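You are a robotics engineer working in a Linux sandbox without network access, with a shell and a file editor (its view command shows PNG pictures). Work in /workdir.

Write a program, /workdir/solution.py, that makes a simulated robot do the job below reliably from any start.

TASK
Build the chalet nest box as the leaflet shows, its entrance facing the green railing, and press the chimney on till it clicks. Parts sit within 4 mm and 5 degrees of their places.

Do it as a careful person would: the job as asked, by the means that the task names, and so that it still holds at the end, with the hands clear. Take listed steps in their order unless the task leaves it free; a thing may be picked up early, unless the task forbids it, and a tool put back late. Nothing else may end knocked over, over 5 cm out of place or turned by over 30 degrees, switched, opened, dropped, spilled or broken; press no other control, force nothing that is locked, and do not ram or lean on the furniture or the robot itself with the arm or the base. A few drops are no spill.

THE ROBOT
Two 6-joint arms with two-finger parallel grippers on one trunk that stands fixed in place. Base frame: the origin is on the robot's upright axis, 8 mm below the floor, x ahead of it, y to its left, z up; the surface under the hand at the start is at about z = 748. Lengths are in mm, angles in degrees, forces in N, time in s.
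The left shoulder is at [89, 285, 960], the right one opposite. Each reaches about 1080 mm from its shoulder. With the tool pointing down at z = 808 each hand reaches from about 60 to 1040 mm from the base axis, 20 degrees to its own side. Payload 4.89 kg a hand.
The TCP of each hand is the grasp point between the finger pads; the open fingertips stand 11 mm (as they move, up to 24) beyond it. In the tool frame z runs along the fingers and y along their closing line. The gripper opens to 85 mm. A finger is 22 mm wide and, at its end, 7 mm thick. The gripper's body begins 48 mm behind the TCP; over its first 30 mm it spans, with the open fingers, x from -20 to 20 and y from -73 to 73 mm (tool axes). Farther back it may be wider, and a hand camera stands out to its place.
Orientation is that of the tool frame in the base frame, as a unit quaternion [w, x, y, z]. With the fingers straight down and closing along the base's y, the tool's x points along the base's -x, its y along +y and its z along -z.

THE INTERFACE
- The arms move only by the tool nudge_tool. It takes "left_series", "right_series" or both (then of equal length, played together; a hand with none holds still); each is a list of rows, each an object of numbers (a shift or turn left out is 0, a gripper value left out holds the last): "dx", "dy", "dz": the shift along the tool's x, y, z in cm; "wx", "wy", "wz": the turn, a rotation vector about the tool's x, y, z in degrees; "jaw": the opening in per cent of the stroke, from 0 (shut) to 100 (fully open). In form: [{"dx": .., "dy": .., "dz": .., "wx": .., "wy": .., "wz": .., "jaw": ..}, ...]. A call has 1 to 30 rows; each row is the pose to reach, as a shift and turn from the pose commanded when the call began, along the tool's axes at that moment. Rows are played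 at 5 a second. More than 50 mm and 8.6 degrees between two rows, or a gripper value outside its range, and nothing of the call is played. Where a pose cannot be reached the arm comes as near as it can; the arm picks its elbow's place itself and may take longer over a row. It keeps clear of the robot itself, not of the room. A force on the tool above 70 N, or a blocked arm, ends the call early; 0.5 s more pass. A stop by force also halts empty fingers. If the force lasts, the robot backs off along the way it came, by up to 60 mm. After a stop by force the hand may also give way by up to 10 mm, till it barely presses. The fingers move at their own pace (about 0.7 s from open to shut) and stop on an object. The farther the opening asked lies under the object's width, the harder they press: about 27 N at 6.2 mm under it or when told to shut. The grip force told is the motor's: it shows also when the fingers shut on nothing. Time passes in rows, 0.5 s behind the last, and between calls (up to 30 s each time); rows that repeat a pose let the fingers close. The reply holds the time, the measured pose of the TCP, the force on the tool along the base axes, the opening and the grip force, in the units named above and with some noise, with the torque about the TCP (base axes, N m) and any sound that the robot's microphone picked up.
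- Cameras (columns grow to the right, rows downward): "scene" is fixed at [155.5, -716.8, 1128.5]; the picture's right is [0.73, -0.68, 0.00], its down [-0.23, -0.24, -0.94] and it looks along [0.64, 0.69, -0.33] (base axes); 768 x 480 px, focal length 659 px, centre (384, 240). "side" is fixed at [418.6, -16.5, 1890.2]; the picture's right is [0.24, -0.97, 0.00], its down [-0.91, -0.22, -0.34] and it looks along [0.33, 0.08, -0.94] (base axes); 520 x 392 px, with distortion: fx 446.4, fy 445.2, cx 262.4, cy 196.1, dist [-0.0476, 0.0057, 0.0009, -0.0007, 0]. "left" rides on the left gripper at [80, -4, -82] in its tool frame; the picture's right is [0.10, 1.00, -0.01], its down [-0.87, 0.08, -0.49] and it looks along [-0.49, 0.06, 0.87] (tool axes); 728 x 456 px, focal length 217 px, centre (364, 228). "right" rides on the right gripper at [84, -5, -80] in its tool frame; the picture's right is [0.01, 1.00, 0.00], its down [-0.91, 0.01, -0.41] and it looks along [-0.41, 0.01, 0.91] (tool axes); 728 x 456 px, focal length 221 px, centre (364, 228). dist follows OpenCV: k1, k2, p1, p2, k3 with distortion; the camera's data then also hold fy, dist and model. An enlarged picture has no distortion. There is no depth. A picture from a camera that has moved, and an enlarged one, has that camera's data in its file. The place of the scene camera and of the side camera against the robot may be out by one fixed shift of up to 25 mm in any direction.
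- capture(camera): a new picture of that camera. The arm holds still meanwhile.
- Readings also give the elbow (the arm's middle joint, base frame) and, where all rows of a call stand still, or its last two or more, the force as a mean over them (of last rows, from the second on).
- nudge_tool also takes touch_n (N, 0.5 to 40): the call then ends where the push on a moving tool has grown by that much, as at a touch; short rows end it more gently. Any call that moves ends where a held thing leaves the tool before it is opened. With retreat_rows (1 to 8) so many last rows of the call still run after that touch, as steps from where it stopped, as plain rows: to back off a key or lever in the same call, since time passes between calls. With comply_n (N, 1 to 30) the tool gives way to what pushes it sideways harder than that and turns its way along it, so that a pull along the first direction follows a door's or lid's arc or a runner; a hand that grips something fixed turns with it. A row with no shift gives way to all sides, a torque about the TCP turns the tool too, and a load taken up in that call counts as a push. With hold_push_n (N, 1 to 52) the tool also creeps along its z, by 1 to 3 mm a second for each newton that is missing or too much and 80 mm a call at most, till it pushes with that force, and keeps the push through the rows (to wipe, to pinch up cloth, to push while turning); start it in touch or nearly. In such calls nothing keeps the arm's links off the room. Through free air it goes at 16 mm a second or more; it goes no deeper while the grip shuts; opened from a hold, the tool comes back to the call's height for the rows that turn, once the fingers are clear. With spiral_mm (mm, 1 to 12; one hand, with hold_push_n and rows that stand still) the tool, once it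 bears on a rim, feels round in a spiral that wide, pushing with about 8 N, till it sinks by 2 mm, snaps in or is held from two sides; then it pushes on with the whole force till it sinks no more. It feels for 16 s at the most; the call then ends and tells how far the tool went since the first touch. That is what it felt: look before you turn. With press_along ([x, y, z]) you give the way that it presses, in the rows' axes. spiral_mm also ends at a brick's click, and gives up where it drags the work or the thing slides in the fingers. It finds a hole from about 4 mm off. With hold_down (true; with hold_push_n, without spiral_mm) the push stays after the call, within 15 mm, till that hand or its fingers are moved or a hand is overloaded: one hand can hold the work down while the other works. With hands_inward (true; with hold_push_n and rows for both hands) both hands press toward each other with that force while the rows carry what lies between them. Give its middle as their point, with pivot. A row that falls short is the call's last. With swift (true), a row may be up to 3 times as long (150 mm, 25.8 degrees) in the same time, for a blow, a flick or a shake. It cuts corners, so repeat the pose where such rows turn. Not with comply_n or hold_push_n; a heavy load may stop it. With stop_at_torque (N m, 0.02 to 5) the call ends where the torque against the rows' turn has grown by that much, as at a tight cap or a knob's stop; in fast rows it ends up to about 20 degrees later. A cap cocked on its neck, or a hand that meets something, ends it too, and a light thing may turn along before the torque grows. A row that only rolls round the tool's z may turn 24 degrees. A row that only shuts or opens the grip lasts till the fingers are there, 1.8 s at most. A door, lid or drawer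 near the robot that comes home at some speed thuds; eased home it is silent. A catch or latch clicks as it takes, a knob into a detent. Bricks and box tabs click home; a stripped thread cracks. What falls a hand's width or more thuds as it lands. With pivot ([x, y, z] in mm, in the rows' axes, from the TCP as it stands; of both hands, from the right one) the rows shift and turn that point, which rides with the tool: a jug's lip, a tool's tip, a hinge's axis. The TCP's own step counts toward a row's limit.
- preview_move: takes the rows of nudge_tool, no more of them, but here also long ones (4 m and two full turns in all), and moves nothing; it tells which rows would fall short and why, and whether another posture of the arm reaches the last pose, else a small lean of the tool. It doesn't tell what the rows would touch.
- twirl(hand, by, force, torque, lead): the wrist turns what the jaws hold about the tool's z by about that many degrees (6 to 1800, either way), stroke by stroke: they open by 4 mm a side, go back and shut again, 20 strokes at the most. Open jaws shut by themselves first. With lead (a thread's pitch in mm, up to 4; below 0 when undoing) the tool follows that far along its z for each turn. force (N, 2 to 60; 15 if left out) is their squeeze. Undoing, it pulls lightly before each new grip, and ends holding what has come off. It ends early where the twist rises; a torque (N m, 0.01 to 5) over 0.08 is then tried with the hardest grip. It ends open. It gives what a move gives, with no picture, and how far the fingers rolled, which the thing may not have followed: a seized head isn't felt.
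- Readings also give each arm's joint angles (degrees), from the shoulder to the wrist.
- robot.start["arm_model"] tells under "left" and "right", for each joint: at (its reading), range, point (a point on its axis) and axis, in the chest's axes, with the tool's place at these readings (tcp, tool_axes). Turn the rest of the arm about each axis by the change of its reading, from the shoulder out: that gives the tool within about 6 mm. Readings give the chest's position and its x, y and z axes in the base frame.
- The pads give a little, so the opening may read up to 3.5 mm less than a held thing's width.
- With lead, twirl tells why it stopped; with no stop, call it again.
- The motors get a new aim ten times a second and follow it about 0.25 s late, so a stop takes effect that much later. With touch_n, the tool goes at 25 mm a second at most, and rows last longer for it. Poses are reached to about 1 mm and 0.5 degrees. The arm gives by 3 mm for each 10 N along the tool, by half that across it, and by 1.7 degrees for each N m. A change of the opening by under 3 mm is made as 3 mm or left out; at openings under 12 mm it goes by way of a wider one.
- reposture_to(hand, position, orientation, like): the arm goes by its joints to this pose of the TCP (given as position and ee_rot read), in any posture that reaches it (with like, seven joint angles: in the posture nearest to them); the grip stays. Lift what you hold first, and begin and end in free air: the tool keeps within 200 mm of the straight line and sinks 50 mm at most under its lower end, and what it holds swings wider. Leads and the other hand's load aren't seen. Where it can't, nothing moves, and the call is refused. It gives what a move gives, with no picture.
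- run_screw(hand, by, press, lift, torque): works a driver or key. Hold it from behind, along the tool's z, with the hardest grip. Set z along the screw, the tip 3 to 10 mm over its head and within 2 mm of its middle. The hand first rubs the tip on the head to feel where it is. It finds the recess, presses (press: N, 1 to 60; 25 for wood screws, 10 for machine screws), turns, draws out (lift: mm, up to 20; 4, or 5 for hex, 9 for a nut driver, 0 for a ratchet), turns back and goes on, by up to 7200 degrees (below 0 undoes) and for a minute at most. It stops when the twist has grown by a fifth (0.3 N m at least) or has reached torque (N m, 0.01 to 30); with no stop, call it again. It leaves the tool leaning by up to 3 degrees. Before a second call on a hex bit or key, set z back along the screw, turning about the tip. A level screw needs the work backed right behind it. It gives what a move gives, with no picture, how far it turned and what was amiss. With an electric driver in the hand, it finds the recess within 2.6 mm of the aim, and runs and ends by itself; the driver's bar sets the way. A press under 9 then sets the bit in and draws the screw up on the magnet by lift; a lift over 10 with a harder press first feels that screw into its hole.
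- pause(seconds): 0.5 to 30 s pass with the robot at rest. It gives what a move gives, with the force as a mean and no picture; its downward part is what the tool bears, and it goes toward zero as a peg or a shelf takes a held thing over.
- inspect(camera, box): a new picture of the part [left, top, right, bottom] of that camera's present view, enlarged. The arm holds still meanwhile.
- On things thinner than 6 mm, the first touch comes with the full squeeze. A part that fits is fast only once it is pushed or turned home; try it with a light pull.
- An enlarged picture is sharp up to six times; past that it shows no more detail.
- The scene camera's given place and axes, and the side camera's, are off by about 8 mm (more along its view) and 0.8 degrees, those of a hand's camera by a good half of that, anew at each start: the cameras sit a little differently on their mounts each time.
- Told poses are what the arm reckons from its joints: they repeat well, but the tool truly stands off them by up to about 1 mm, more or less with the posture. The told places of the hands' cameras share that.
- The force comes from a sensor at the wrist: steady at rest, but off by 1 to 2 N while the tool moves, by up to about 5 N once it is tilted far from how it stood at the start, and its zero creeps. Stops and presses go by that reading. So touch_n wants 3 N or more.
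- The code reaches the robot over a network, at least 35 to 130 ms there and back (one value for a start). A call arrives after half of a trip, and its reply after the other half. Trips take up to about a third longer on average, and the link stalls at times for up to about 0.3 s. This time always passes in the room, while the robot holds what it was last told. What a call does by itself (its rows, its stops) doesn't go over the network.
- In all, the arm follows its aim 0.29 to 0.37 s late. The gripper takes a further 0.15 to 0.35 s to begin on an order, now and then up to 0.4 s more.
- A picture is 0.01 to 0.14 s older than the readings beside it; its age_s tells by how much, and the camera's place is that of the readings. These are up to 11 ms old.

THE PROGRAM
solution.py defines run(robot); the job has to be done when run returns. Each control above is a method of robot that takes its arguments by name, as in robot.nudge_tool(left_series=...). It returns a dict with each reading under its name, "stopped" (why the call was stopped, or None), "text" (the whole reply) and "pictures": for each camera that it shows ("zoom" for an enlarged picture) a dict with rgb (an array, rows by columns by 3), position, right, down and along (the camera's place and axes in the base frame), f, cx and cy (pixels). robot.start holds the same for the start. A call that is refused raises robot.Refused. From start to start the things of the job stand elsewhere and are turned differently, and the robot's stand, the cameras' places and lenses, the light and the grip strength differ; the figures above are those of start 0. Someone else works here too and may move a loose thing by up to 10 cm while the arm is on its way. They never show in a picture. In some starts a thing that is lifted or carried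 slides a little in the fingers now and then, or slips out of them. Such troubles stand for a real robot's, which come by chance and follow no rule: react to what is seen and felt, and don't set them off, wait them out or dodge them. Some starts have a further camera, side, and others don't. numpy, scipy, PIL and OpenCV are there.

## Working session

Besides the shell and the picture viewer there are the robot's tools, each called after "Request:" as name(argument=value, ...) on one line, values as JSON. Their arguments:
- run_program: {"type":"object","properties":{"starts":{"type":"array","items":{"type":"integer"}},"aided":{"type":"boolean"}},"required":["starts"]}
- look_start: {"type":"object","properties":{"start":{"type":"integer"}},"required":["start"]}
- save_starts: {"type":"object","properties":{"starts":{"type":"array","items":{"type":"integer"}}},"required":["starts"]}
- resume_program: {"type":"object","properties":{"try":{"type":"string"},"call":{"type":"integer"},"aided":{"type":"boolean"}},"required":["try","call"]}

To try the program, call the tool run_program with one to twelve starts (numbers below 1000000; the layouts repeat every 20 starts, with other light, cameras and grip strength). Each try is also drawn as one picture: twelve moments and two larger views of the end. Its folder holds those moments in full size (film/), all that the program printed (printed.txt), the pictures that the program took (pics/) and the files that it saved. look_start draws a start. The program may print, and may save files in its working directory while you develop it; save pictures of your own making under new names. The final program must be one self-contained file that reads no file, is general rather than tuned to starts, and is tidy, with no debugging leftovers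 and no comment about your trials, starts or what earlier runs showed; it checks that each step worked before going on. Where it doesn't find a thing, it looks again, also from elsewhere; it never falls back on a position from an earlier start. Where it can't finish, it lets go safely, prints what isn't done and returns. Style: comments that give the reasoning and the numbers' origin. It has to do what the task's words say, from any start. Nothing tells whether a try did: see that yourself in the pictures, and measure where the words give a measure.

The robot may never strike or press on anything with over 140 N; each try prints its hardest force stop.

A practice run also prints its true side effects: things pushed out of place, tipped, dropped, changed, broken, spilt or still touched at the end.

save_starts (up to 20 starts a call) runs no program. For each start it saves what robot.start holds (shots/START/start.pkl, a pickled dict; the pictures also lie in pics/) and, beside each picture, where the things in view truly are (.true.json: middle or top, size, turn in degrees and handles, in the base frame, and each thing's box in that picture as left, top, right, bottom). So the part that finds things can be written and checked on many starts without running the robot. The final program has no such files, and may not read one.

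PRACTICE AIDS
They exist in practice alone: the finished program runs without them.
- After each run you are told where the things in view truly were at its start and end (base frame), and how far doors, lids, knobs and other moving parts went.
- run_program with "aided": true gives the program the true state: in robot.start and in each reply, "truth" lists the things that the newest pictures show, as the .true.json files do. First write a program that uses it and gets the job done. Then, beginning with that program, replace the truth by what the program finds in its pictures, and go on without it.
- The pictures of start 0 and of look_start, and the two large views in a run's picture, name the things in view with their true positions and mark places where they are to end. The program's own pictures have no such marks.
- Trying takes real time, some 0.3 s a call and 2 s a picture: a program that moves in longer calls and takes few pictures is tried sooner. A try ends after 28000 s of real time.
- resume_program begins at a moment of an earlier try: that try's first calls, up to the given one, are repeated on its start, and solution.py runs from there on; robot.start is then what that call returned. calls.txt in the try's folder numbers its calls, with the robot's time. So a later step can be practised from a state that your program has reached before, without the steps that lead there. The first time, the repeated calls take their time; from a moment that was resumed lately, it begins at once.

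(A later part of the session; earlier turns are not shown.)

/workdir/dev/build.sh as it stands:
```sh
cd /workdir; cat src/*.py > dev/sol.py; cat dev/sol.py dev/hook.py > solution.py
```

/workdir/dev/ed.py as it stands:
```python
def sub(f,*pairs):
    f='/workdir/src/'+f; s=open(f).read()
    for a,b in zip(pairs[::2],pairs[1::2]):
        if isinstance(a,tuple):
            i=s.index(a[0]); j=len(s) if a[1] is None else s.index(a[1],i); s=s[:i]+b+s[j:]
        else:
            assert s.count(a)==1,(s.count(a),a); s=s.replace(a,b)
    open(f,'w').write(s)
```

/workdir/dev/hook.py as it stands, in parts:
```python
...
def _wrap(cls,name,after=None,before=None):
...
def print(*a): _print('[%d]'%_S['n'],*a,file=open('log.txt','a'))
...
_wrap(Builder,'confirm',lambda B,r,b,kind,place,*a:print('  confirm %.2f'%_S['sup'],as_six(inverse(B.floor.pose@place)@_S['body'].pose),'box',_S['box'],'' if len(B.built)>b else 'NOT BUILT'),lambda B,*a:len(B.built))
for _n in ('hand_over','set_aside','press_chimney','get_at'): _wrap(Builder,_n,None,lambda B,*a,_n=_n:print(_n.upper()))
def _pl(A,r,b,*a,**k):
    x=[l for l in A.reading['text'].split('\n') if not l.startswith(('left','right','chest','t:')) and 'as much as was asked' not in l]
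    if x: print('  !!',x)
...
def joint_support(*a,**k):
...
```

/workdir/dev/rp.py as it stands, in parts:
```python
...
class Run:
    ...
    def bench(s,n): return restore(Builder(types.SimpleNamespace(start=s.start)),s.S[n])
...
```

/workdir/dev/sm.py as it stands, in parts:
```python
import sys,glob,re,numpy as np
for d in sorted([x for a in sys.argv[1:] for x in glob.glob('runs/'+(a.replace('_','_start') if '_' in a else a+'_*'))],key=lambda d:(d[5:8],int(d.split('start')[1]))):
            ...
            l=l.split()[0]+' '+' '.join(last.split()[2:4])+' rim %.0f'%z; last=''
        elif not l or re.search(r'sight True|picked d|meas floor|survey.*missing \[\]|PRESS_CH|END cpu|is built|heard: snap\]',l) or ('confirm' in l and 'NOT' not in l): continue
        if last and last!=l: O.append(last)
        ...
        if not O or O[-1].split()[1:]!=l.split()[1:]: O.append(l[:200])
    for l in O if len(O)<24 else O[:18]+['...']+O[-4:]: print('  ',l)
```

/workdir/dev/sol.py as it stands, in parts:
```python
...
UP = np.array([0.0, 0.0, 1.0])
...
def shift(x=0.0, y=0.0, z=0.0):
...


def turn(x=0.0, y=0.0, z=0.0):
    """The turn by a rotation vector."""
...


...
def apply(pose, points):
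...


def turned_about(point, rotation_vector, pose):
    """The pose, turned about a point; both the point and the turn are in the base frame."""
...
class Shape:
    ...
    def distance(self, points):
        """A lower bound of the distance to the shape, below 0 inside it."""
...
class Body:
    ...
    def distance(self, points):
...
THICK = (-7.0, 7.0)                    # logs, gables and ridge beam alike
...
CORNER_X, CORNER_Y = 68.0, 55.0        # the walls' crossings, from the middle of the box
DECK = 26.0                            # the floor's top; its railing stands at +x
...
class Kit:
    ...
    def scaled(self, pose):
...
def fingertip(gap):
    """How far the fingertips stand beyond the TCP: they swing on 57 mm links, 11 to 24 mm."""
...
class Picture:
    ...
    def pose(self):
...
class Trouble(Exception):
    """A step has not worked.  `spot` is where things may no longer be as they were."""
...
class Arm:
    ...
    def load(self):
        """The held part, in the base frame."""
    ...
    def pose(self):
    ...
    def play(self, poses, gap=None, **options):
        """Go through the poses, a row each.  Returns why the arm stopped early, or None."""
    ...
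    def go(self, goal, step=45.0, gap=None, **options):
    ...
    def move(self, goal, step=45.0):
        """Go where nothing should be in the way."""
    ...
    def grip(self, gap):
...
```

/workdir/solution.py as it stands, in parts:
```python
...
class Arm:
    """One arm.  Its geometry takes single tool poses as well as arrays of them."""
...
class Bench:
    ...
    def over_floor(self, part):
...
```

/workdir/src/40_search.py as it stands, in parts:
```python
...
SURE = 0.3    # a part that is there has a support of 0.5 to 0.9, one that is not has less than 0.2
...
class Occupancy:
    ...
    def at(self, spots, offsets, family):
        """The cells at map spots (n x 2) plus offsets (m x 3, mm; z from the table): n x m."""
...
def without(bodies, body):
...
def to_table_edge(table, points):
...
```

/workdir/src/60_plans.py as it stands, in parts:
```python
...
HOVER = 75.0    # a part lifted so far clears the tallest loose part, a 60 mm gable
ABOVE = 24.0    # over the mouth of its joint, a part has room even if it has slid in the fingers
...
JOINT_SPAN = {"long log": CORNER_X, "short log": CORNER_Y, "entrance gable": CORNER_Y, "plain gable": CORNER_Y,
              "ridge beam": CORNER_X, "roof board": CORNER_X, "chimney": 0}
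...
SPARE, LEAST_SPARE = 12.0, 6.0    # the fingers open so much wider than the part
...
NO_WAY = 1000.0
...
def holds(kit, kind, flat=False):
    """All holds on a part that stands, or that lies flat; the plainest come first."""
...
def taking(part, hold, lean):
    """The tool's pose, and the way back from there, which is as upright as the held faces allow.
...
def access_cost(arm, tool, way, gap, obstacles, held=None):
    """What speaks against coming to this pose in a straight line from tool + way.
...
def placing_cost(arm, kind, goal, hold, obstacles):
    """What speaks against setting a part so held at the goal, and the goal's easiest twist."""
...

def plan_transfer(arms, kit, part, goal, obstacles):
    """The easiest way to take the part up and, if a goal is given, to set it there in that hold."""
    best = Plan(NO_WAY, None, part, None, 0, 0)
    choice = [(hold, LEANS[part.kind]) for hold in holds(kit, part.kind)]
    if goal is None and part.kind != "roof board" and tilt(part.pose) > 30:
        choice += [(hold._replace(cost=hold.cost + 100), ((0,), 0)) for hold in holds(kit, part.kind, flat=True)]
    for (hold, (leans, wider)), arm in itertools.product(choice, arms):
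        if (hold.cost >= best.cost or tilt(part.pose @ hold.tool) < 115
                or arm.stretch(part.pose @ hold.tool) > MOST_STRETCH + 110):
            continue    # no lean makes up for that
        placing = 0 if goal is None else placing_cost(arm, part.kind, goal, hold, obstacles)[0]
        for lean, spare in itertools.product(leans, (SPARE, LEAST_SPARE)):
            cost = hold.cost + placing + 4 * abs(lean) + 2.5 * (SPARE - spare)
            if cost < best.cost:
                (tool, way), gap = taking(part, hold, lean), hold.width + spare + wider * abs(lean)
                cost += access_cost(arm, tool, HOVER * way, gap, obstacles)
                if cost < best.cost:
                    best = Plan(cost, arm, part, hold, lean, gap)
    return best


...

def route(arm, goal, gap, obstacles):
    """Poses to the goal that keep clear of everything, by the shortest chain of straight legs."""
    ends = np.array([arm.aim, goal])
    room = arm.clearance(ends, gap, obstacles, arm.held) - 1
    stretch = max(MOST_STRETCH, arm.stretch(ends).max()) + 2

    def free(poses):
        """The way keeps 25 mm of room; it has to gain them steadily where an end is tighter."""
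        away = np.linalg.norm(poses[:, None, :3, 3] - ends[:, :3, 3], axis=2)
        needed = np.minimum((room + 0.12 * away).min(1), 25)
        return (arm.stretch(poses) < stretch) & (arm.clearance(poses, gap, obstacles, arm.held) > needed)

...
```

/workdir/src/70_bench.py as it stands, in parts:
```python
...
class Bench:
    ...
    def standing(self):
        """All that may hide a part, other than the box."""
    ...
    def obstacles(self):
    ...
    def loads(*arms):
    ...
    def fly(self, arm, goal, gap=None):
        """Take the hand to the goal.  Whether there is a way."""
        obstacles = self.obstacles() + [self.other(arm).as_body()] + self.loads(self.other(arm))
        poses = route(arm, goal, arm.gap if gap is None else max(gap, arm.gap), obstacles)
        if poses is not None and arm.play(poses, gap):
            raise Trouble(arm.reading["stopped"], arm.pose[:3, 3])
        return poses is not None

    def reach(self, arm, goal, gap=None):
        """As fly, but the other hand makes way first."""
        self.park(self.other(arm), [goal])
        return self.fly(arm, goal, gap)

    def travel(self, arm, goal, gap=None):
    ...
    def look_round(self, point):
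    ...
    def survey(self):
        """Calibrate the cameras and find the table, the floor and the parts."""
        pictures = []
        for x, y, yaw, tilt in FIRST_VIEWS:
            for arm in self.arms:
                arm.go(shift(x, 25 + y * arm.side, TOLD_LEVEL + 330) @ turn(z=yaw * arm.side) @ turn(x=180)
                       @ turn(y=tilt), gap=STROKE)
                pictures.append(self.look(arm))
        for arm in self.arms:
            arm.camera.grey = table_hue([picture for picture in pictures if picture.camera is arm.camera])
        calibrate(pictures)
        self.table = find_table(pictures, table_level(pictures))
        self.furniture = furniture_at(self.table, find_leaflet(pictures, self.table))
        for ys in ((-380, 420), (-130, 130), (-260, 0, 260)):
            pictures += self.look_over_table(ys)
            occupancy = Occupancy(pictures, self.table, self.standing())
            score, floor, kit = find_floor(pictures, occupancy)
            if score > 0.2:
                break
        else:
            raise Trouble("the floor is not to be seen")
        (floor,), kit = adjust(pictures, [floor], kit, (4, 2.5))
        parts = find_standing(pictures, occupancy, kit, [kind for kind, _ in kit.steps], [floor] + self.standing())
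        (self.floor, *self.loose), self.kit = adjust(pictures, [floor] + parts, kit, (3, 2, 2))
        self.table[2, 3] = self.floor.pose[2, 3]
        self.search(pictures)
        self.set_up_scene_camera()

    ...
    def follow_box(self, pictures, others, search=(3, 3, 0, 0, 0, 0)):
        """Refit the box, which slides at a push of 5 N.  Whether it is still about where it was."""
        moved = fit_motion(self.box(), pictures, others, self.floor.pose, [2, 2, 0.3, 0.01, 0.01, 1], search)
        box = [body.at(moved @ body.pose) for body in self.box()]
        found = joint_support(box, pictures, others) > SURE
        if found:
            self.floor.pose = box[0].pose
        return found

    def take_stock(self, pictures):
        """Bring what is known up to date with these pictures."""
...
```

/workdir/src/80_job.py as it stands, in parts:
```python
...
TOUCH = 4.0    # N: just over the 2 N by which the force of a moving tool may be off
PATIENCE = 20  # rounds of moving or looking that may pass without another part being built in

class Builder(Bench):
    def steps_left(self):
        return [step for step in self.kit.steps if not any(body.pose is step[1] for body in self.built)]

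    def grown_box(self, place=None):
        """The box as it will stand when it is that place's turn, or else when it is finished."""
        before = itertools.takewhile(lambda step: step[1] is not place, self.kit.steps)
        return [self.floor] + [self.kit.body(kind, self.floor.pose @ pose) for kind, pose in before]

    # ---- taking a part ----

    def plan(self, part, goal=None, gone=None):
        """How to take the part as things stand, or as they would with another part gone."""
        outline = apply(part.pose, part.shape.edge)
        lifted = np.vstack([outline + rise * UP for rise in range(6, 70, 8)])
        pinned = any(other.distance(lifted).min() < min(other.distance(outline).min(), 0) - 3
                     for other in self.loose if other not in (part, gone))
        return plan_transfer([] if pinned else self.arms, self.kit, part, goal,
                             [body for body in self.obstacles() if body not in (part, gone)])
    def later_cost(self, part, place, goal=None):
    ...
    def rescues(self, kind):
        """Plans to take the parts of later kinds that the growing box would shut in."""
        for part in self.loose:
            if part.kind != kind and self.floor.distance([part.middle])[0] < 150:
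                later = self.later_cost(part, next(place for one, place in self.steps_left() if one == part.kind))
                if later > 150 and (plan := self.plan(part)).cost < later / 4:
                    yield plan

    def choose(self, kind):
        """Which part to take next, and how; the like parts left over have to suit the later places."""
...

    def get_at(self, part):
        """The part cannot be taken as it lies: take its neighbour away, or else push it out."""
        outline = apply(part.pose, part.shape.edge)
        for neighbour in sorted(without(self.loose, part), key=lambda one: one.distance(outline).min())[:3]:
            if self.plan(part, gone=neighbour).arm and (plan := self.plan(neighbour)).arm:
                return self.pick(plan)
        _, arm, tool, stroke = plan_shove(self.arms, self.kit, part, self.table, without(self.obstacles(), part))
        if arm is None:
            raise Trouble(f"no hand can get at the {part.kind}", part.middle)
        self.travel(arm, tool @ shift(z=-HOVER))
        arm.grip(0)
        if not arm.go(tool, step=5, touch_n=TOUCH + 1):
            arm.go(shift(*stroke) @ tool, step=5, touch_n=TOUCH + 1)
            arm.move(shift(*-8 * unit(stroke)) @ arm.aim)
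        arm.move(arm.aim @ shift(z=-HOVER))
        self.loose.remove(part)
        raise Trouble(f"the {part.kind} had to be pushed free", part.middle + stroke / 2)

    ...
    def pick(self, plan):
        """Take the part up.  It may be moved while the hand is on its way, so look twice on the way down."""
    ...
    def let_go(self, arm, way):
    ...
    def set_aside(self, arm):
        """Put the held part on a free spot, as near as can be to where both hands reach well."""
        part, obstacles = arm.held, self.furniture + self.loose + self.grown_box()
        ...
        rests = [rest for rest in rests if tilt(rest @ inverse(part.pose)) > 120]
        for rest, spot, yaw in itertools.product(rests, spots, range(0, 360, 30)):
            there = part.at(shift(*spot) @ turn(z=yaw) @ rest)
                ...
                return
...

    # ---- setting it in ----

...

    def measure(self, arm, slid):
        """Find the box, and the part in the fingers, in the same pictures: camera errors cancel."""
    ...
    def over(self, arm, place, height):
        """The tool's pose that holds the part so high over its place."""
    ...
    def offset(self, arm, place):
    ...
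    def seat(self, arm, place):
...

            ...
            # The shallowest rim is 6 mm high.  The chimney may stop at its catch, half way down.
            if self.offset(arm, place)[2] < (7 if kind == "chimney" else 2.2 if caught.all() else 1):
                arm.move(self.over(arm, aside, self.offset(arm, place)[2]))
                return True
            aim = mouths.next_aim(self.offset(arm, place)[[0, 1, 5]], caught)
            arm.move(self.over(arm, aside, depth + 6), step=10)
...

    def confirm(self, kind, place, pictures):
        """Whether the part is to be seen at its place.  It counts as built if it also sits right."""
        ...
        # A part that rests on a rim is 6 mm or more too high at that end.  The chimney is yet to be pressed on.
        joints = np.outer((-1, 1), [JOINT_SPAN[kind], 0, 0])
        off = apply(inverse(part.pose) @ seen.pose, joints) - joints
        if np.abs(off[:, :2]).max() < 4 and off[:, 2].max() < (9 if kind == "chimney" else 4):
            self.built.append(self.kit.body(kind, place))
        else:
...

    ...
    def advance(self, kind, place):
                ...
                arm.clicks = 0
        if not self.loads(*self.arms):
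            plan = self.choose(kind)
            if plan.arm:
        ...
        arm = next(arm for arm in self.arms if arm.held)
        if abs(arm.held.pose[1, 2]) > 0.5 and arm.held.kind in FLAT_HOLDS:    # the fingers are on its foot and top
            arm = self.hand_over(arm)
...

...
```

View /workdir/v/a.jpg

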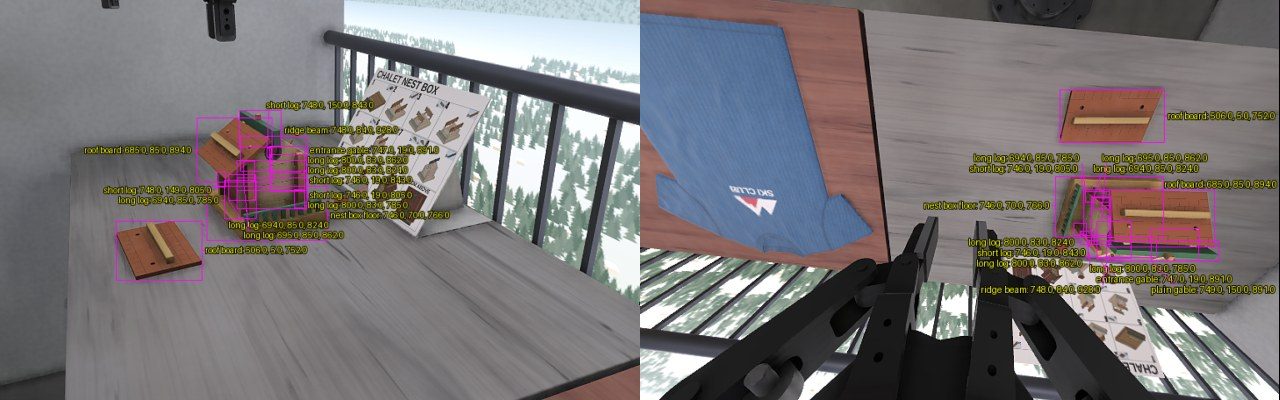

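```bash
cd /workdir && cat > /tmp/e.py <<'EOF'
import sys; sys.path.insert(0,'dev')
from ed import sub
sub('60_plans.py','def route(arm, goal, gap, obstacles):','def route(arm, goal, gap, obstacles, berth):',
'"""The way keeps 25 mm of room; it has to gain them steadily where an end is tighter."""','"""The way keeps that berth; where an end is tighter, it has to gain it within 200 mm."""',
'(room + 0.12 * away).min(1), 25)','(room + berth * away / 200).min(1), berth)',
'def plan_transfer(','''def hardest_placing(arms, kit, floor, furniture):
    """The cost of the harder roof board with the floor so: at the far slope the hand has to lean back."""
    box = [floor] + [kit.body(kind, floor.pose @ place) for kind, place in kit.steps]
    return max(min(hold.cost + placing_cost(arm, body.kind, body.pose, hold, furniture + box[:i])[0]
                   for hold in holds(kit, body.kind) for arm in arms)
               for i, body in enumerate(box) if body.kind == "roof board")


def plan_transfer(''')
sub('70_bench.py',('        poses = route(arm','    def reach('),'''        for berth in (25, 12):
            poses = route(arm, goal, arm.gap if gap is None else max(gap, arm.gap), obstacles, berth)
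            if poses is not None:
                if arm.play(poses, gap):
                    raise Trouble(arm.reading["stopped"], arm.pose[:3, 3])
                return True
        return False

''',
'found = joint_support(box, pictures, others) > SURE','found = joint_support(box, pictures, others) > BOX_SURE','if score > 0.2:','if score > BOX_SURE:')
sub('40_search.py','FOUND = ','BOX_SURE = 0.2    # many of the box\'s outlines have like wood behind them, so it scores less\nFOUND = ')
sub('80_job.py',
'''    # ---- taking a part ----
''','''    def turn_floor(self):
        """If a roof slope would be out of reach, turn the bare floor by a sill, by as little as will do."""
        def turned(yaw, pose):
            return turned_about(self.floor.middle, yaw * UP, pose)

        def cost(yaw):
            return hardest_placing(self.arms, self.kit, self.floor.at(turned(yaw, self.floor.pose)), self.furniture)

        if cost(0) < 180:    # up to about 60 degrees of pitch
            return
        yaw = next((yaw for yaw in (10, -10, 15, -15, 20, -20, 25, -25) if cost(yaw) < 140), 0)
        for part in self.loose:
            if self.floor.at(turned(yaw, self.floor.pose)).distance(apply(part.pose, part.shape.edge)).min() < 4:
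                self.take(self.plan(part))
                self.set_aside(self.holder())
                raise Trouble(f"the {part.kind} was in the floor's way")
        gap = 2 * THICK[1] + 2 * SPARE
        tools = [self.floor.pose @ self.kit.scaled(shift(x, 0, DECK + 4)) @ turn(z=90 * way) @ turn(y=180)
                 @ shift(z=-fingertip(14)) for x in (CORNER_X, -CORNER_X) for way in (1, -1)]
        arm, tool = min(itertools.product(self.arms, tools), key=lambda option: sum(
            access_cost(option[0], turned(one, option[1]), HOVER * UP, gap, self.furniture) for one in (0, yaw)))
        self.travel(arm, shift(z=HOVER) @ tool, gap)
        if not arm.go(tool, step=5, touch_n=TOUCH + 1):
            arm.grip(0)
            arm.play([turned(one, tool) for one in np.linspace(0, yaw, 20)])
            arm.grip(gap)
            self.floor.pose = turned(yaw, self.floor.pose)
        arm.move(shift(z=HOVER) @ arm.aim)
        pictures = self.look_round(self.floor.middle)
        self.follow_box(pictures, self.standing(), (8, 8, 0, 0, 0, 6))
        self.take_stock(pictures)

    # ---- taking a part ----
''',
'''    def get_at(self, part):
        """The part cannot be taken as it lies: take its neighbour away, or else push it out."""
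''','''    def holder(self):
        return next((arm for arm in self.arms if arm.held), None)

    def take(self, plan):
        """Take the part up; if it cannot be had as it lies, take its neighbour, or else push it out."""
        if plan.arm:
            return self.pick(plan)
        part = plan.part
''',
('        if not self.loads(*self.arms):\n','        if abs(arm.held.pose[1, 2])'),'''        if not self.holder():
            if not self.built and not any(map(self.over_floor, self.loose)):
                self.turn_floor()
            self.take(self.choose(kind))
        arm = self.holder()
''',
('            if self.offset(arm, place)[2] < (7','            aim = mouths'),'''            height = self.offset(arm, place)[2]
            if height < (7 if kind == "chimney" else 4.5):
                arm.move(self.over(arm, aside, height))
                if kind == "chimney" or (caught.all() and height < 2.2):
                    return True
                # With one end on the rim it may have turned in the fingers.  The pictures tell.
                if self.measure(arm, 5) and self.sits(arm.load(), place, 3):
                    return True
''',
'    def confirm(','''    def sits(self, part, place, play):
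        """Whether it is at its place, with neither joint more than `play` too high."""
        joints = np.outer((-1, 1), [JOINT_SPAN[part.kind], 0, 0])
        off = apply(inverse(self.floor.pose @ place) @ part.pose, joints) - joints
        return np.abs(off[:, :2]).max() < 4 and off[:, 2].max() < play

    def confirm(''',
('        joints = np.outer((-1, 1), [JOINT_SPAN[kind]','            self.built.append'),'''        if self.sits(seen, place, 9 if kind == "chimney" else 4):
''',
('        for rest, spot, yaw in itertools.product(rests','    # ---- setting it in'),'''
        def free(there):
            """It keeps a finger's room from the other parts, and a hand's from the box."""
            outline, tool = apply(there.pose, part.shape.edge), shift(z=5) @ there.pose @ inverse(part.pose)
            return (to_table_edge(self.table, outline) > 25 and self.floor.distance(outline).min() > 60
                    and all(body.distance(outline).min() > 28 for body in self.standing())
                    and access_cost(arm, tool, HOVER * UP, arm.gap + SPARE, obstacles) < 60)

        options = (part.at(shift(*spot) @ turn(z=yaw) @ rest)
                   for rest, spot, yaw in itertools.product(rests, spots, self.dice.uniform(30) + np.arange(0, 360, 30)))
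        options = list(itertools.islice(filter(free, options), 16))
        if not options:
            raise Trouble(f"there is no free spot for the {part.kind}")
        # Best is a pose from which a single hold brings it to its place.
        place = self.next_place(part)
        there = next((one for one in options if self.later_cost(one, place, self.floor.pose @ place) < NO_WAY), options[0])
        self.travel(arm, shift(z=HOVER) @ there.pose @ inverse(part.pose))
        self.measure(arm, 10)
        arm.go(shift(z=-6) @ there.pose @ inverse(part.pose), step=5, touch_n=2 * TOUCH)
        self.loose.append(there)
        self.let_go(arm, HOVER * UP)

''',
'self.later_cost(part, next(place for one, place in self.steps_left() if one == part.kind))','self.later_cost(part, self.next_place(part))',
'    def grown_box','''    def next_place(self, part):
        return next(place for kind, place in self.steps_left() if kind == part.kind)

    def grown_box''')
s=open('dev/hook.py').read().replace(",'get_at')",")")
s=s.replace("def _pl(","_wrap(Builder,'take',None,lambda B,p:p.arm or print('GET_AT',p.part.kind,p.part.middle))\ndef _pl(")
open('dev/hook.py','w').write(s)
s=open('dev/sm.py').read().replace("sight True|","sight True|missing \\[\\] new \\[\\] gone \\[\\]|")
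open('dev/sm.py','w').write(s)
EOF
python /tmp/e.py; sed -i 's/self.dice.uniform(30)/self.dice.uniform(0, 30)/' src/80_job.py; sh dev/build.sh; cat > /tmp/t.py <<'EOF'
import sys; sys.path.insert(0,'dev')
from rp import *
import time
R=Run('020_10'); B=R.bench(max(n for n in R.S if n<=482))
kind,place=B.steps_left()[0]; f0=B.floor.pose
for dx in (0,10,20,30,40):
    B.floor.pose=shift(dx)@f0; t=time.time(); h=hardest_placing(B.arms,B.kit,B.floor,B.furniture); t1=time.time()-t
    plan=B.choose(kind); arm=plan.arm; tool,way=taking(plan.part,plan.hold,plan.lean)
    if plan.cost>=NO_WAY: print(dx,h,'none'); continue
    a0=arm.aim; arm.aim=shift(*HOVER*way)@tool; arm.held=plan.part.at(inverse(plan.hold.tool)); obs=without(B.obstacles(),plan.part)
    goal=B.over(arm,place,9.1+ABOVE); t=time.time(); r=[route(arm,goal,14,obs,b) for b in (25,12)]
    print(dx,'%.0f %.1fs'%(h,t1),arm.hand,'%.0f'%plan.cost,[x is not None and len(x) for x in r],time.time()-t); arm.held=None; arm.aim=a0
EOF
python /tmp/t.py
```

```text
Traceback (most recent call last):
  File "/tmp/t.py", line 8, in <module>
    plan=B.choose(kind); arm=plan.arm; tool,way=taking(plan.part,plan.hold,plan.lean)
  File "/workdir/dev/sol.py", line 1916, in choose
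    self.take_stock(self.look_over_table(np.array([-400, -130, 130, 420]) + self.dice.uniform(-60, 60, 4)))
                    ~~~~~~~~~~~~~~~~~~~~^^^^^^^^^^^^^^^^^^^^^^^^^^^^^^^^^^^^^^^^^^^^^^^^^^^^^^^^^^^^^^^^^^
  File "/workdir/dev/sol.py", line 1738, in look_over_table
    for picture in self.glance(apply(self.table, [x, y, 0]), azimuth + 60 * np.sign(x * y), 12, 390)]
                   ~~~~~~~~~~~^^^^^^^^^^^^^^^^^^^^^^^^^^^^^^^^^^^^^^^^^^^^^^^^^^^^^^^^^^^^^^^^^^^^^^
  File "/workdir/dev/sol.py", line 1723, in glance
    if len(poses) and self.reach(arm, poses[np.abs(arm.roll(poses)).argmin()], None if arm.held else STROKE):
                      ~~~~~~~~~~^^^^^^^^^^^^^^^^^^^^^^^^^^^^^^^^^^^^^^^^^^^^^^^^^^^^^^^^^^^^^^^^^^^^^^^^^^^^
  File "/workdir/dev/sol.py", line 1672, in reach
    self.park(self.other(arm), [goal])
    ~~~~~~~~~^^^^^^^^^^^^^^^^^^^^^^^^^
  File "/workdir/dev/sol.py", line 1691, in park
    if np.linalg.norm(arm.aim[:3, 3] - spot[:3, 3]) < 20 or self.fly(arm, spot):
                                                            ~~~~~~~~^^^^^^^^^^^
  File "/workdir/dev/sol.py", line 1665, in fly
    if arm.play(poses, gap):
       ~~~~~~~~^^^^^^^^^^^^
  File "/workdir/dev/sol.py", line 1331, in play
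    self.reading = self.robot.nudge_tool(**{self.hand + "_series": rows}, **options)
                   ^^^^^^^^^^^^^^^^^^^^^
AttributeError: 'types.SimpleNamespace' object has no attribute 'nudge_tool'
```

```bash
cd /workdir && sed -i 's/n<=482/n<=487/' /tmp/t.py && python /tmp/t.py 2>&1 | tail
```

```text
10 148 0.2s left 162 [False, 12] 2.4112212657928467
20 154 0.2s left 168 [False, 12] 2.5960745811462402
Traceback (most recent call last):
  File "/tmp/t.py", line 8, in <module>
    plan=B.choose(kind); arm=plan.arm; tool,way=taking(plan.part,plan.hold,plan.lean)
                                                ~~~~~~^^^^^^^^^^^^^^^^^^^^^^^^^^^^^^^
  File "/workdir/dev/sol.py", line 1436, in taking
    tool = part.pose @ turn(z=lean) @ hold.tool
                                      ^^^^^^^^^
AttributeError: 'NoneType' object has no attribute 'tool'
```

```bash
cd /workdir && cat > /tmp/e.py <<'EOF'
import sys; sys.path.insert(0,'dev')
from ed import sub
sub('80_job.py','if cost(0) < 180:    # up to about 60 degrees of pitch','if cost(0) < HARDEST:','if cost(yaw) < 140)','if cost(yaw) < 0.7 * HARDEST)',
'PATIENCE = ','HARDEST = 180  # the cost of setting a part in with about 65 degrees of pitch, at the end of the reach\nPATIENCE = ')
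EOF
python /tmp/e.py; cat > dev/drops.py <<'EOF'

HARDEST=125
_play=Arm.play; _D={'done':set(),'B':None,'plan':{}}
_wrap(Bench,'survey',lambda B,r,b:_D.update(B=B,rng=np.random.default_rng(int(B.table[0,3]*1000))))
def _drop(self,poses,gap=None,**k):
    B=_D['B']
    if B and self.held and not k and gap is None:
        f=_sys._getframe(1); names=[]
        while f: names.append(f.f_code.co_name); f=f.f_back
        n=len(B.built); rng=_D['rng']
        if n not in _D['plan']: _D['plan'][n]=rng.choice(['no','pick','seat'],p=[.66,.12,.22] if n<10 else [.45,.2,.35])
        w=_D['plan'][n]
        if w in names and (w=='pick' or 'fly' in names):
            _D['plan'][n]='no'; i=int(rng.integers(0,len(poses)))
            if w=='pick': _play(self,poses[:i+1])
            elif i: _play(self,poses[:i])
            held,self.held=self.held,None; at=held.at(self.pose@held.pose).middle
            _play(self,poses[i:i+(1 if w=='pick' else 4)],self.gap+14)
            print('DROP',held.kind,w,at.round(),'over floor' if B.over_floor(held.at(self.pose@held.pose)) else '')
            raise Trouble('dropped',held.at(self.pose@held.pose).middle)
    return _play(self,poses,gap,**k)
Arm.play=_drop
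EOF
sh dev/build.sh; cat dev/drops.py >> solution.py; sed -i "s/sight True|/sight True|\] dropped|/; s/len(O)<24 else O\[:18\]/len(O)<int(os.environ.get('N',24)) else O[:int(os.environ.get('N',24))-6]/; s/^import sys,/import os,sys,/" dev/sm.py
```

```text
(no output)
```

Request:
run_program(starts=[15,16,17,18,19,30,24,31], aided=true)

```text
start 15: the program ran to its end; ended at 1090 s after 690 calls; force stops 0; side effects: none; picture: runs/021_start15/film.png
truly, at the start (base frame, mm): nest box floor middle [750.0, 88.0, 768.0], turned -101.0 degrees; long log middle [732.0, 233.0, 762.0], turned -2.0 degrees; long log middle [807.0, -141.0, 762.0], turned -111.0 degrees; short log middle [728.0, -74.0, 762.0], turned 13.0 degrees; short log middle [1032.0, 366.0, 762.0], turned 64.0 degrees; long log middle [801.0, 322.0, 762.0], turned -5.0 degrees; long log middle [815.0, 494.0, 762.0], turned -167.0 degrees; short log middle [578.0, -42.0, 762.0], turned -158.0 degrees; short log middle [721.0, -253.0, 762.0], turned -69.0 degrees; long log middle [726.0, 380.0, 762.0], turned 168.0 degrees; long log middle [858.0, -113.0, 762.0], turned 73.0 degrees; entrance gable middle [734.0, 294.0, 772.0], turned -12.0 degrees; plain gable middle [890.0, -143.0, 772.0], turned -101.0 degrees; ridge beam middle [938.0, 321.0, 764.0], turned -86.0 degrees; roof board middle [915.0, 598.0, 753.0], turned -111.0 degrees; roof board middle [556.0, -322.0, 753.0], turned 172.0 degrees
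truly, at the end (base frame, mm): nest box floor middle [750.0, 88.0, 768.0], turned -101.0 degrees; long log middle [753.0, 31.0, 867.0], turned 169.0 degrees; long log middle [753.0, 31.0, 828.0], turned 168.0 degrees; short log middle [697.0, 98.0, 847.0], turned -102.0 degrees; short log middle [830.0, 71.0, 847.0], turned -102.0 degrees; long log middle [776.0, 139.0, 788.0], turned -12.0 degrees; long log middle [753.0, 31.0, 788.0], turned 168.0 degrees; short log middle [831.0, 71.0, 808.0], turned 78.0 degrees; short log middle [698.0, 99.0, 808.0], turned 78.0 degrees; long log middle [775.0, 138.0, 867.0], turned -11.0 degrees; long log middle [775.0, 139.0, 828.0], turned -11.0 degrees; entrance gable middle [697.0, 97.0, 897.0], turned -102.0 degrees; plain gable middle [830.0, 71.0, 897.0], turned -102.0 degrees; ridge beam middle [763.0, 84.0, 936.0], turned -11.0 degrees; roof board middle [760.0, 193.0, 800.0], turned 79.0 degrees; roof board middle [556.0, -322.0, 753.0], turned 172.0 degrees

start 16: the program ran to its end; ended at 763 s after 508 calls; force stops 0; side effects: none; picture: runs/021_start16/film.png
truly, at the start (base frame, mm): nest box floor middle [695.0, -21.0, 762.0], turned -103.0 degrees; long log middle [740.0, 93.0, 756.0], turned -9.0 degrees; long log middle [840.0, -75.0, 756.0], turned 89.0 degrees; short log middle [692.0, -166.0, 756.0], turned -22.0 degrees; short log middle [905.0, 207.0, 756.0], turned 99.0 degrees; long log middle [645.0, -328.0, 756.0], turned 6.0 degrees; long log middle [855.0, 207.0, 756.0], turned -89.0 degrees; short log middle [712.0, 161.0, 756.0], turned -12.0 degrees; short log middle [720.0, 197.0, 756.0], turned -10.0 degrees; long log middle [791.0, -264.0, 756.0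], turned -97.0 degrees; long log middle [682.0, -406.0, 756.0], turned 157.0 degrees; entrance gable middle [824.0, -305.0, 766.0], turned 82.0 degrees; plain gable middle [739.0, 321.0, 766.0], turned -34.0 degrees; ridge beam middle [613.0, -237.0, 758.0], turned -24.0 degrees; roof board middle [872.0, 428.0, 747.0], turned -79.0 degrees; roof board middle [853.0, -494.0, 747.0], turned 135.0 degrees
truly, at the end (base frame, mm): nest box floor middle [695.0, -21.0, 762.0], turned -103.0 degrees; long log middle [721.0, 27.0, 820.0], turned -13.0 degrees; long log middle [697.0, -76.0, 820.0], turned -13.0 degrees; short log middle [773.0, -39.0, 800.0], turned 77.0 degrees; short log middle [645.0, -10.0, 800.0], turned 77.0 degrees; long log middle [721.0, 27.0, 781.0], turned -13.0 degrees; long log middle [696.0, -77.0, 858.0], turned -13.0 degrees; short log middle [644.0, -10.0, 839.0], turned -103.0 degrees; short log middle [773.0, -40.0, 839.0], turned -103.0 degrees; long log middle [721.0, 27.0, 858.0], turned 167.0 degrees; long log middle [697.0, -76.0, 781.0], turned 167.0 degrees; entrance gable middle [645.0, -10.0, 887.0], turned 77.0 degrees; plain gable middle [773.0, -39.0, 887.0], turned -103.0 degrees; ridge beam middle [709.0, -24.0, 924.0], turned -13.0 degrees; roof board middle [722.0, 37.0, 890.0], turned 77.0 degrees; roof board middle [694.0, -86.0, 890.0], turned -103.0 degrees

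start 17: the program ran to its end; ended at 1090 s after 542 calls; force stops 0; side effects: none; picture: runs/021_start17/film.png
truly, at the start (base frame, mm): nest box floor middle [762.0, 1.0, 756.0], turned -85.0 degrees; long log middle [628.0, 135.0, 750.0], turned -14.0 degrees; long log middle [746.0, -281.0, 750.0], turned 4.0 degrees; short log middle [666.0, 277.0, 750.0], turned 2.0 degrees; short log middle [667.0, 223.0, 750.0], turned -5.0 degrees; long log middle [594.0, 351.0, 750.0], turned -7.0 degrees; long log middle [854.0, -249.0, 750.0], turned -74.0 degrees; short log middle [741.0, -344.0, 750.0], turned -165.0 degrees; short log middle [595.0, 187.0, 750.0], turned -2.0 degrees; long log middle [879.0, -213.0, 750.0], turned -76.0 degrees; long log middle [722.0, -217.0, 750.0], turned 176.0 degrees; entrance gable middle [678.0, -126.0, 760.0], turned -6.0 degrees; plain gable middle [643.0, 398.0, 760.0], turned -169.0 degrees; ridge beam middle [788.0, 272.0, 753.0], turned 88.0 degrees; roof board middle [745.0, 550.0, 742.0], turned -70.0 degrees; roof board middle [707.0, -455.0, 742.0], turned 114.0 degrees
truly, at the end (base frame, mm): nest box floor middle [756.0, 12.0, 756.0], turned -90.0 degrees; long log middle [770.0, 64.0, 775.0], turned -1.0 degrees; long log middle [769.0, -41.0, 775.0], turned -1.0 degrees; short log middle [705.0, 12.0, 794.0], turned -91.0 degrees; short log middle [704.0, 12.0, 832.0], turned -91.0 degrees; long log middle [770.0, 63.0, 813.0], turned -1.0 degrees; long log middle [854.0, -249.0, 750.0], turned -74.0 degrees; short log middle [517.0, -6.0, 750.0], turned 9.0 degrees; short log middle [834.0, 10.0, 794.0], turned -91.0 degrees; long log middle [517.0, -7.0, 788.0], turned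 49.0 degrees; long log middle [768.0, -41.0, 813.0], turned 179.0 degrees; entrance gable middle [678.0, -126.0, 760.0], turned -6.0 degrees; plain gable middle [643.0, 398.0, 760.0], turned -169.0 degrees; ridge beam middle [788.0, 272.0, 753.0], turned 88.0 degrees; roof board middle [745.0, 550.0, 742.0], turned -70.0 degrees; roof board middle [707.0, -455.0, 742.0], turned 114.0 degrees

start 18: the program ran to its end; ended at 1192 s after 679 calls; force stops 0; side effects: none; picture: runs/021_start18/film.png
truly, at the start (base frame, mm): nest box floor middle [566.0, 119.0, 759.0], turned -167.0 degrees; long log middle [706.0, -114.0, 753.0], turned -107.0 degrees; long log middle [886.0, -168.0, 753.0], turned -144.0 degrees; short log middle [591.0, 276.0, 753.0], turned 11.0 degrees; short log middle [597.0, 442.0, 753.0], turned 171.0 degrees; long log middle [780.0, -77.0, 753.0], turned 87.0 degrees; long log middle [590.0, 357.0, 753.0], turned 2.0 degrees; short log middle [565.0, -157.0, 753.0], turned -15.0 degrees; short log middle [522.0, 389.0, 753.0], turned 9.0 degrees; long log middle [567.0, -64.0, 753.0], turned -175.0 degrees; long log middle [756.0, 410.0, 753.0], turned -107.0 degrees; entrance gable middle [734.0, 184.0, 763.0], turned -93.0 degrees; plain gable middle [509.0, -223.0, 763.0], turned -174.0 degrees; ridge beam middle [456.0, 489.0, 755.0], turned 6.0 degrees; roof board middle [700.0, 577.0, 744.0], turned -80.0 degrees; roof board middle [604.0, -348.0, 744.0], turned 23.0 degrees
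truly, at the end (base frame, mm): nest box floor middle [566.0, 119.0, 759.0], turned -167.0 degrees; long log middle [516.0, 91.0, 859.0], turned -77.0 degrees; long log middle [517.0, 91.0, 819.0], turned -77.0 degrees; short log middle [554.0, 171.0, 839.0], turned 13.0 degrees; short log middle [586.0, 38.0, 839.0], turned -167.0 degrees; long log middle [623.0, 117.0, 819.0], turned 104.0 degrees; long log middle [623.0, 117.0, 859.0], turned -77.0 degrees; short log middle [554.0, 171.0, 799.0], turned 13.0 degrees; short log middle [586.0, 38.0, 799.0], turned 13.0 degrees; long log middle [624.0, 117.0, 779.0], turned 103.0 degrees; long log middle [516.0, 92.0, 779.0], turned 103.0 degrees; entrance gable middle [554.0, 171.0, 889.0], turned 13.0 degrees; plain gable middle [585.0, 38.0, 889.0], turned -166.0 degrees; ridge beam middle [549.0, 149.0, 857.0], turned -1.0 degrees; roof board middle [700.0, 577.0, 744.0], turned -80.0 degrees; roof board middle [604.0, -348.0, 744.0], turned 23.0 degrees

start 19: the program ran to its end; ended at 1008 s after 649 calls; force stops 0; side effects: none; picture: runs/021_start19/film.png
truly, at the start (base frame, mm): nest box floor middle [620.0, -85.0, 769.0], turned -179.0 degrees; long log middle [855.0, 242.0, 762.0], turned 52.0 degrees; long log middle [646.0, -278.0, 762.0], turned 2.0 degrees; short log middle [689.0, 66.0, 762.0], turned 175.0 degrees; short log middle [790.0, -215.0, 762.0], turned -96.0 degrees; long log middle [855.0, -223.0, 762.0], turned -101.0 degrees; long log middle [660.0, -243.0, 762.0], turned -176.0 degrees; short log middle [613.0, 219.0, 762.0], turned 13.0 degrees; short log middle [623.0, 165.0, 762.0], turned -168.0 degrees; long log middle [620.0, -316.0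, 762.0], turned -3.0 degrees; long log middle [684.0, 280.0, 762.0], turned -12.0 degrees; entrance gable middle [640.0, 109.0, 773.0], turned -4.0 degrees; plain gable middle [954.0, -504.0, 773.0], turned -20.0 degrees; ridge beam middle [850.0, -7.0, 765.0], turned -103.0 degrees; roof board middle [700.0, 423.0, 753.0], turned 7.0 degrees; roof board middle [576.0, -475.0, 753.0], turned 148.0 degrees
truly, at the end (base frame, mm): nest box floor middle [620.0, -85.0, 769.0], turned -179.0 degrees; long log middle [562.0, -101.0, 832.0], turned -88.0 degrees; long log middle [562.0, -101.0, 873.0], turned 92.0 degrees; short log middle [622.0, -171.0, 853.0], turned -178.0 degrees; short log middle [622.0, -172.0, 811.0], turned -179.0 degrees; long log middle [563.0, -102.0, 790.0], turned -89.0 degrees; long log middle [677.0, -98.0, 873.0], turned -88.0 degrees; short log middle [618.0, -29.0, 811.0], turned 1.0 degrees; short log middle [618.0, -29.0, 853.0], turned -178.0 degrees; long log middle [677.0, -99.0, 832.0], turned 92.0 degrees; long log middle [678.0, -99.0, 790.0], turned -89.0 degrees; entrance gable middle [618.0, -29.0, 905.0], turned -178.0 degrees; plain gable middle [621.0, -171.0, 905.0], turned 2.0 degrees; ridge beam middle [619.0, -100.0, 945.0], turned -88.0 degrees; roof board middle [551.0, -102.0, 908.0], turned -178.0 degrees; roof board middle [688.0, -98.0, 908.0], turned 2.0 degrees

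start 30: the program ran to its end; ended at 1166 s after 709 calls; force stops 0; side effects: none; picture: runs/021_start30/film.png
truly, at the start (base frame, mm): nest box floor middle [747.0, 70.0, 766.0], turned -1.0 degrees; long log middle [775.0, 404.0, 760.0], turned -16.0 degrees; long log middle [869.0, -255.0, 760.0], turned -97.0 degrees; short log middle [693.0, -82.0, 760.0], turned -5.0 degrees; short log middle [580.0, -132.0, 760.0], turned 179.0 degrees; long log middle [783.0, 296.0, 760.0], turned 8.0 degrees; long log middle [776.0, 259.0, 760.0], turned 4.0 degrees; short log middle [623.0, -297.0, 760.0], turned 145.0 degrees; short log middle [758.0, 367.0, 760.0], turned 162.0 degrees; long log middle [750.0, 510.0, 760.0], turned -1.0 degrees; long log middle [750.0, 467.0, 760.0], turned 0.0 degrees; entrance gable middle [807.0, -203.0, 770.0], turned -79.0 degrees; plain gable middle [661.0, -208.0, 770.0], turned 8.0 degrees; ridge beam middle [995.0, 331.0, 763.0], turned 110.0 degrees; roof board middle [722.0, 624.0, 752.0], turned 68.0 degrees; roof board middle [780.0, -452.0, 752.0], turned -145.0 degrees
truly, at the end (base frame, mm): nest box floor middle [745.0, 70.0, 766.0], turned 13.0 degrees; long log middle [793.0, 96.0, 862.0], turned 103.0 degrees; long log middle [691.0, 72.0, 785.0], turned -77.0 degrees; short log middle [727.0, 148.0, 805.0], turned 13.0 degrees; short log middle [727.0, 148.0, 843.0], turned -167.0 degrees; long log middle [691.0, 72.0, 824.0], turned -77.0 degrees; long log middle [690.0, 72.0, 862.0], turned 103.0 degrees; short log middle [757.0, 20.0, 805.0], turned -167.0 degrees; short log middle [757.0, 21.0, 843.0], turned -167.0 degrees; long log middle [793.0, 96.0, 824.0], turned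 -77.0 degrees; long log middle [793.0, 96.0, 785.0], turned -77.0 degrees; entrance gable middle [756.0, 20.0, 891.0], turned 13.0 degrees; plain gable middle [727.0, 147.0, 891.0], turned 13.0 degrees; ridge beam middle [741.0, 83.0, 928.0], turned 103.0 degrees; roof board middle [803.0, 97.0, 894.0], turned 13.0 degrees; roof board middle [680.0, 70.0, 894.0], turned -167.0 degrees

start 24: the program ran to its end; ended at 1357 s after 739 calls; force stops 0; side effects: none; picture: runs/021_start24/film.png
truly, at the start (base frame, mm): nest box floor middle [594.0, 20.0, 763.0], turned 170.0 degrees; long log middle [721.0, -211.0, 756.0], turned -83.0 degrees; long log middle [845.0, 201.0, 756.0], turned 85.0 degrees; short log middle [768.0, -84.0, 756.0], turned -25.0 degrees; short log middle [623.0, 177.0, 756.0], turned -16.0 degrees; long log middle [637.0, 251.0, 756.0], turned -13.0 degrees; long log middle [697.0, 291.0, 756.0], turned -16.0 degrees; short log middle [596.0, -159.0, 756.0], turned -2.0 degrees; short log middle [800.0, -436.0, 756.0], turned -27.0 degrees; long log middle [663.0, 374.0, 756.0], turned -18.0 degrees; long log middle [809.0, 431.0, 756.0], turned -1.0 degrees; entrance gable middle [773.0, -194.0, 767.0], turned -94.0 degrees; plain gable middle [479.0, -268.0, 767.0], turned -27.0 degrees; ridge beam middle [809.0, 261.0, 759.0], turned -101.0 degrees; roof board middle [558.0, 488.0, 747.0], turned -83.0 degrees; roof board middle [582.0, -430.0, 747.0], turned -54.0 degrees
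truly, at the end (base frame, mm): nest box floor middle [594.0, 20.0, 763.0], turned 170.0 degrees; long log middle [647.0, -5.0, 865.0], turned -100.0 degrees; long log middle [536.0, 15.0, 783.0], turned 80.0 degrees; short log middle [604.0, 74.0, 804.0], turned -11.0 degrees; short log middle [579.0, -64.0, 804.0], turned -10.0 degrees; long log middle [536.0, 16.0, 824.0], turned -100.0 degrees; long log middle [536.0, 15.0, 865.0], turned 80.0 degrees; short log middle [580.0, -63.0, 845.0], turned 170.0 degrees; short log middle [605.0, 74.0, 845.0], turned 170.0 degrees; long log middle [647.0, -5.0, 783.0], turned -100.0 degrees; long log middle [647.0, -5.0, 824.0], turned 80.0 degrees; entrance gable middle [605.0, 74.0, 896.0], turned 170.0 degrees; plain gable middle [579.0, -64.0, 896.0], turned -10.0 degrees; ridge beam middle [592.0, 6.0, 936.0], turned 80.0 degrees; roof board middle [398.0, -22.0, 747.0], turned 3.0 degrees; roof board middle [658.0, -6.0, 899.0], turned -10.0 degrees

start 31: the program ran to its end; ended at 708 s after 365 calls; force stops 0; side effects: none; picture: runs/021_start31/film.png
truly, at the start (base frame, mm): nest box floor middle [734.0, 41.0, 771.0], turned 7.0 degrees; long log middle [544.0, 11.0, 765.0], turned 56.0 degrees; long log middle [660.0, 230.0, 765.0], turned 5.0 degrees; short log middle [642.0, 433.0, 765.0], turned 178.0 degrees; short log middle [787.0, 282.0, 765.0], turned 88.0 degrees; long log middle [633.0, 269.0, 765.0], turned 7.0 degrees; long log middle [792.0, -200.0, 765.0], turned -72.0 degrees; short log middle [889.0, -195.0, 765.0], turned -79.0 degrees; short log middle [617.0, -257.0, 765.0], turned -9.0 degrees; long log middle [653.0, 377.0, 765.0], turned -4.0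 degrees; long log middle [1033.0, -180.0, 765.0], turned 16.0 degrees; entrance gable middle [839.0, -163.0, 775.0], turned -72.0 degrees; plain gable middle [620.0, 172.0, 775.0], turned 19.0 degrees; ridge beam middle [575.0, 315.0, 767.0], turned 6.0 degrees; roof board middle [616.0, 537.0, 755.0], turned -98.0 degrees; roof board middle [666.0, -399.0, 755.0], turned 105.0 degrees
truly, at the end (base frame, mm): nest box floor middle [734.0, 41.0, 771.0], turned 7.0 degrees; long log middle [790.0, 64.0, 834.0], turned -83.0 degrees; long log middle [658.0, 260.0, 751.0], turned 4.0 degrees; short log middle [724.0, 127.0, 813.0], turned -173.0 degrees; short log middle [741.0, -14.0, 855.0], turned -173.0 degrees; long log middle [675.0, 49.0, 792.0], turned -83.0 degrees; long log middle [793.0, -199.0, 765.0], turned -73.0 degrees; short log middle [922.0, -55.0, 765.0], turned -81.0 degrees; short log middle [741.0, -14.0, 813.0], turned 7.0 degrees; long log middle [789.0, 63.0, 792.0], turned -83.0 degrees; long log middle [675.0, 50.0, 834.0], turned 97.0 degrees; entrance gable middle [839.0, -163.0, 775.0], turned -72.0 degrees; plain gable middle [607.0, 207.0, 759.0], turned 21.0 degrees; ridge beam middle [575.0, 315.0, 767.0], turned 6.0 degrees; roof board middle [616.0, 537.0, 755.0], turned -98.0 degrees; roof board middle [666.0, -399.0, 755.0], turned 105.0 degrees
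```

```bash
cd /workdir; python dev/sm.py 021 | grep "==\|Not fin"; for d in runs/021_*; do echo $d drops $(grep -c "DROP\|slipped" $d/log.txt); done
```

```text
== 021_start15 scale 0.998 min sight 0.76 meas 0.66 box 0.50 conf 0.00 downs 14 maxcost 1245  
   [689] Not finished: no try has led further. Still to do: roof board, roof board, chimney.
== 021_start16 scale 0.966 min sight 0.68 meas 0.56 box 0.36 conf 0.19 downs 16 maxcost 1114 snap BUILT
== 021_start17 scale 0.954 min sight 0.52 meas 0.40 box 0.16 conf 0.14 downs 7 maxcost 1118  
   [534] Not finished: no try has led further. Still to do: long log, short log, short log, long log, long log, entrance gable, plain gable, ridge beam, roof board, roof board, chimney.
== 021_start18 scale 0.998 min sight 0.62 meas 0.62 box 0.40 conf 0.00 downs 12 maxcost 1109  
   [678] Not finished: no try has led further. Still to do: ridge beam, roof board, roof board, chimney.
== 021_start19 scale 1.048 min sight 0.56 meas 0.58 box 0.49 conf 0.04 downs 17 maxcost 1135 snap BUILT
== 021_start24 scale 1.028 min sight 0.72 meas 0.66 box 0.47 conf 0.03 downs 16 maxcost 1289  
   [738] Not finished: no try has led further. Still to do: roof board, chimney.
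== 021_start30 scale 0.959 min sight 0.67 meas 0.54 box 0.37 conf 0.04 downs 17 maxcost 1145 snap BUILT
== 021_start31 scale 1.044 min sight 0.83 meas 0.62 box 0.45 conf 0.03 downs 8 maxcost 1108  
   [364] Not finished: no try has led further. Still to do: short log, long log, long log, entrance gable, plain gable, ridge beam, roof board, roof board, chimney.
runs/021_start15 drops 7
runs/021_start16 drops 5
runs/021_start17 drops 1
runs/021_start18 drops 5
runs/021_start19 drops 10
runs/021_start24 drops 8
runs/021_start30 drops 8
runs/021_start31 drops 4
```

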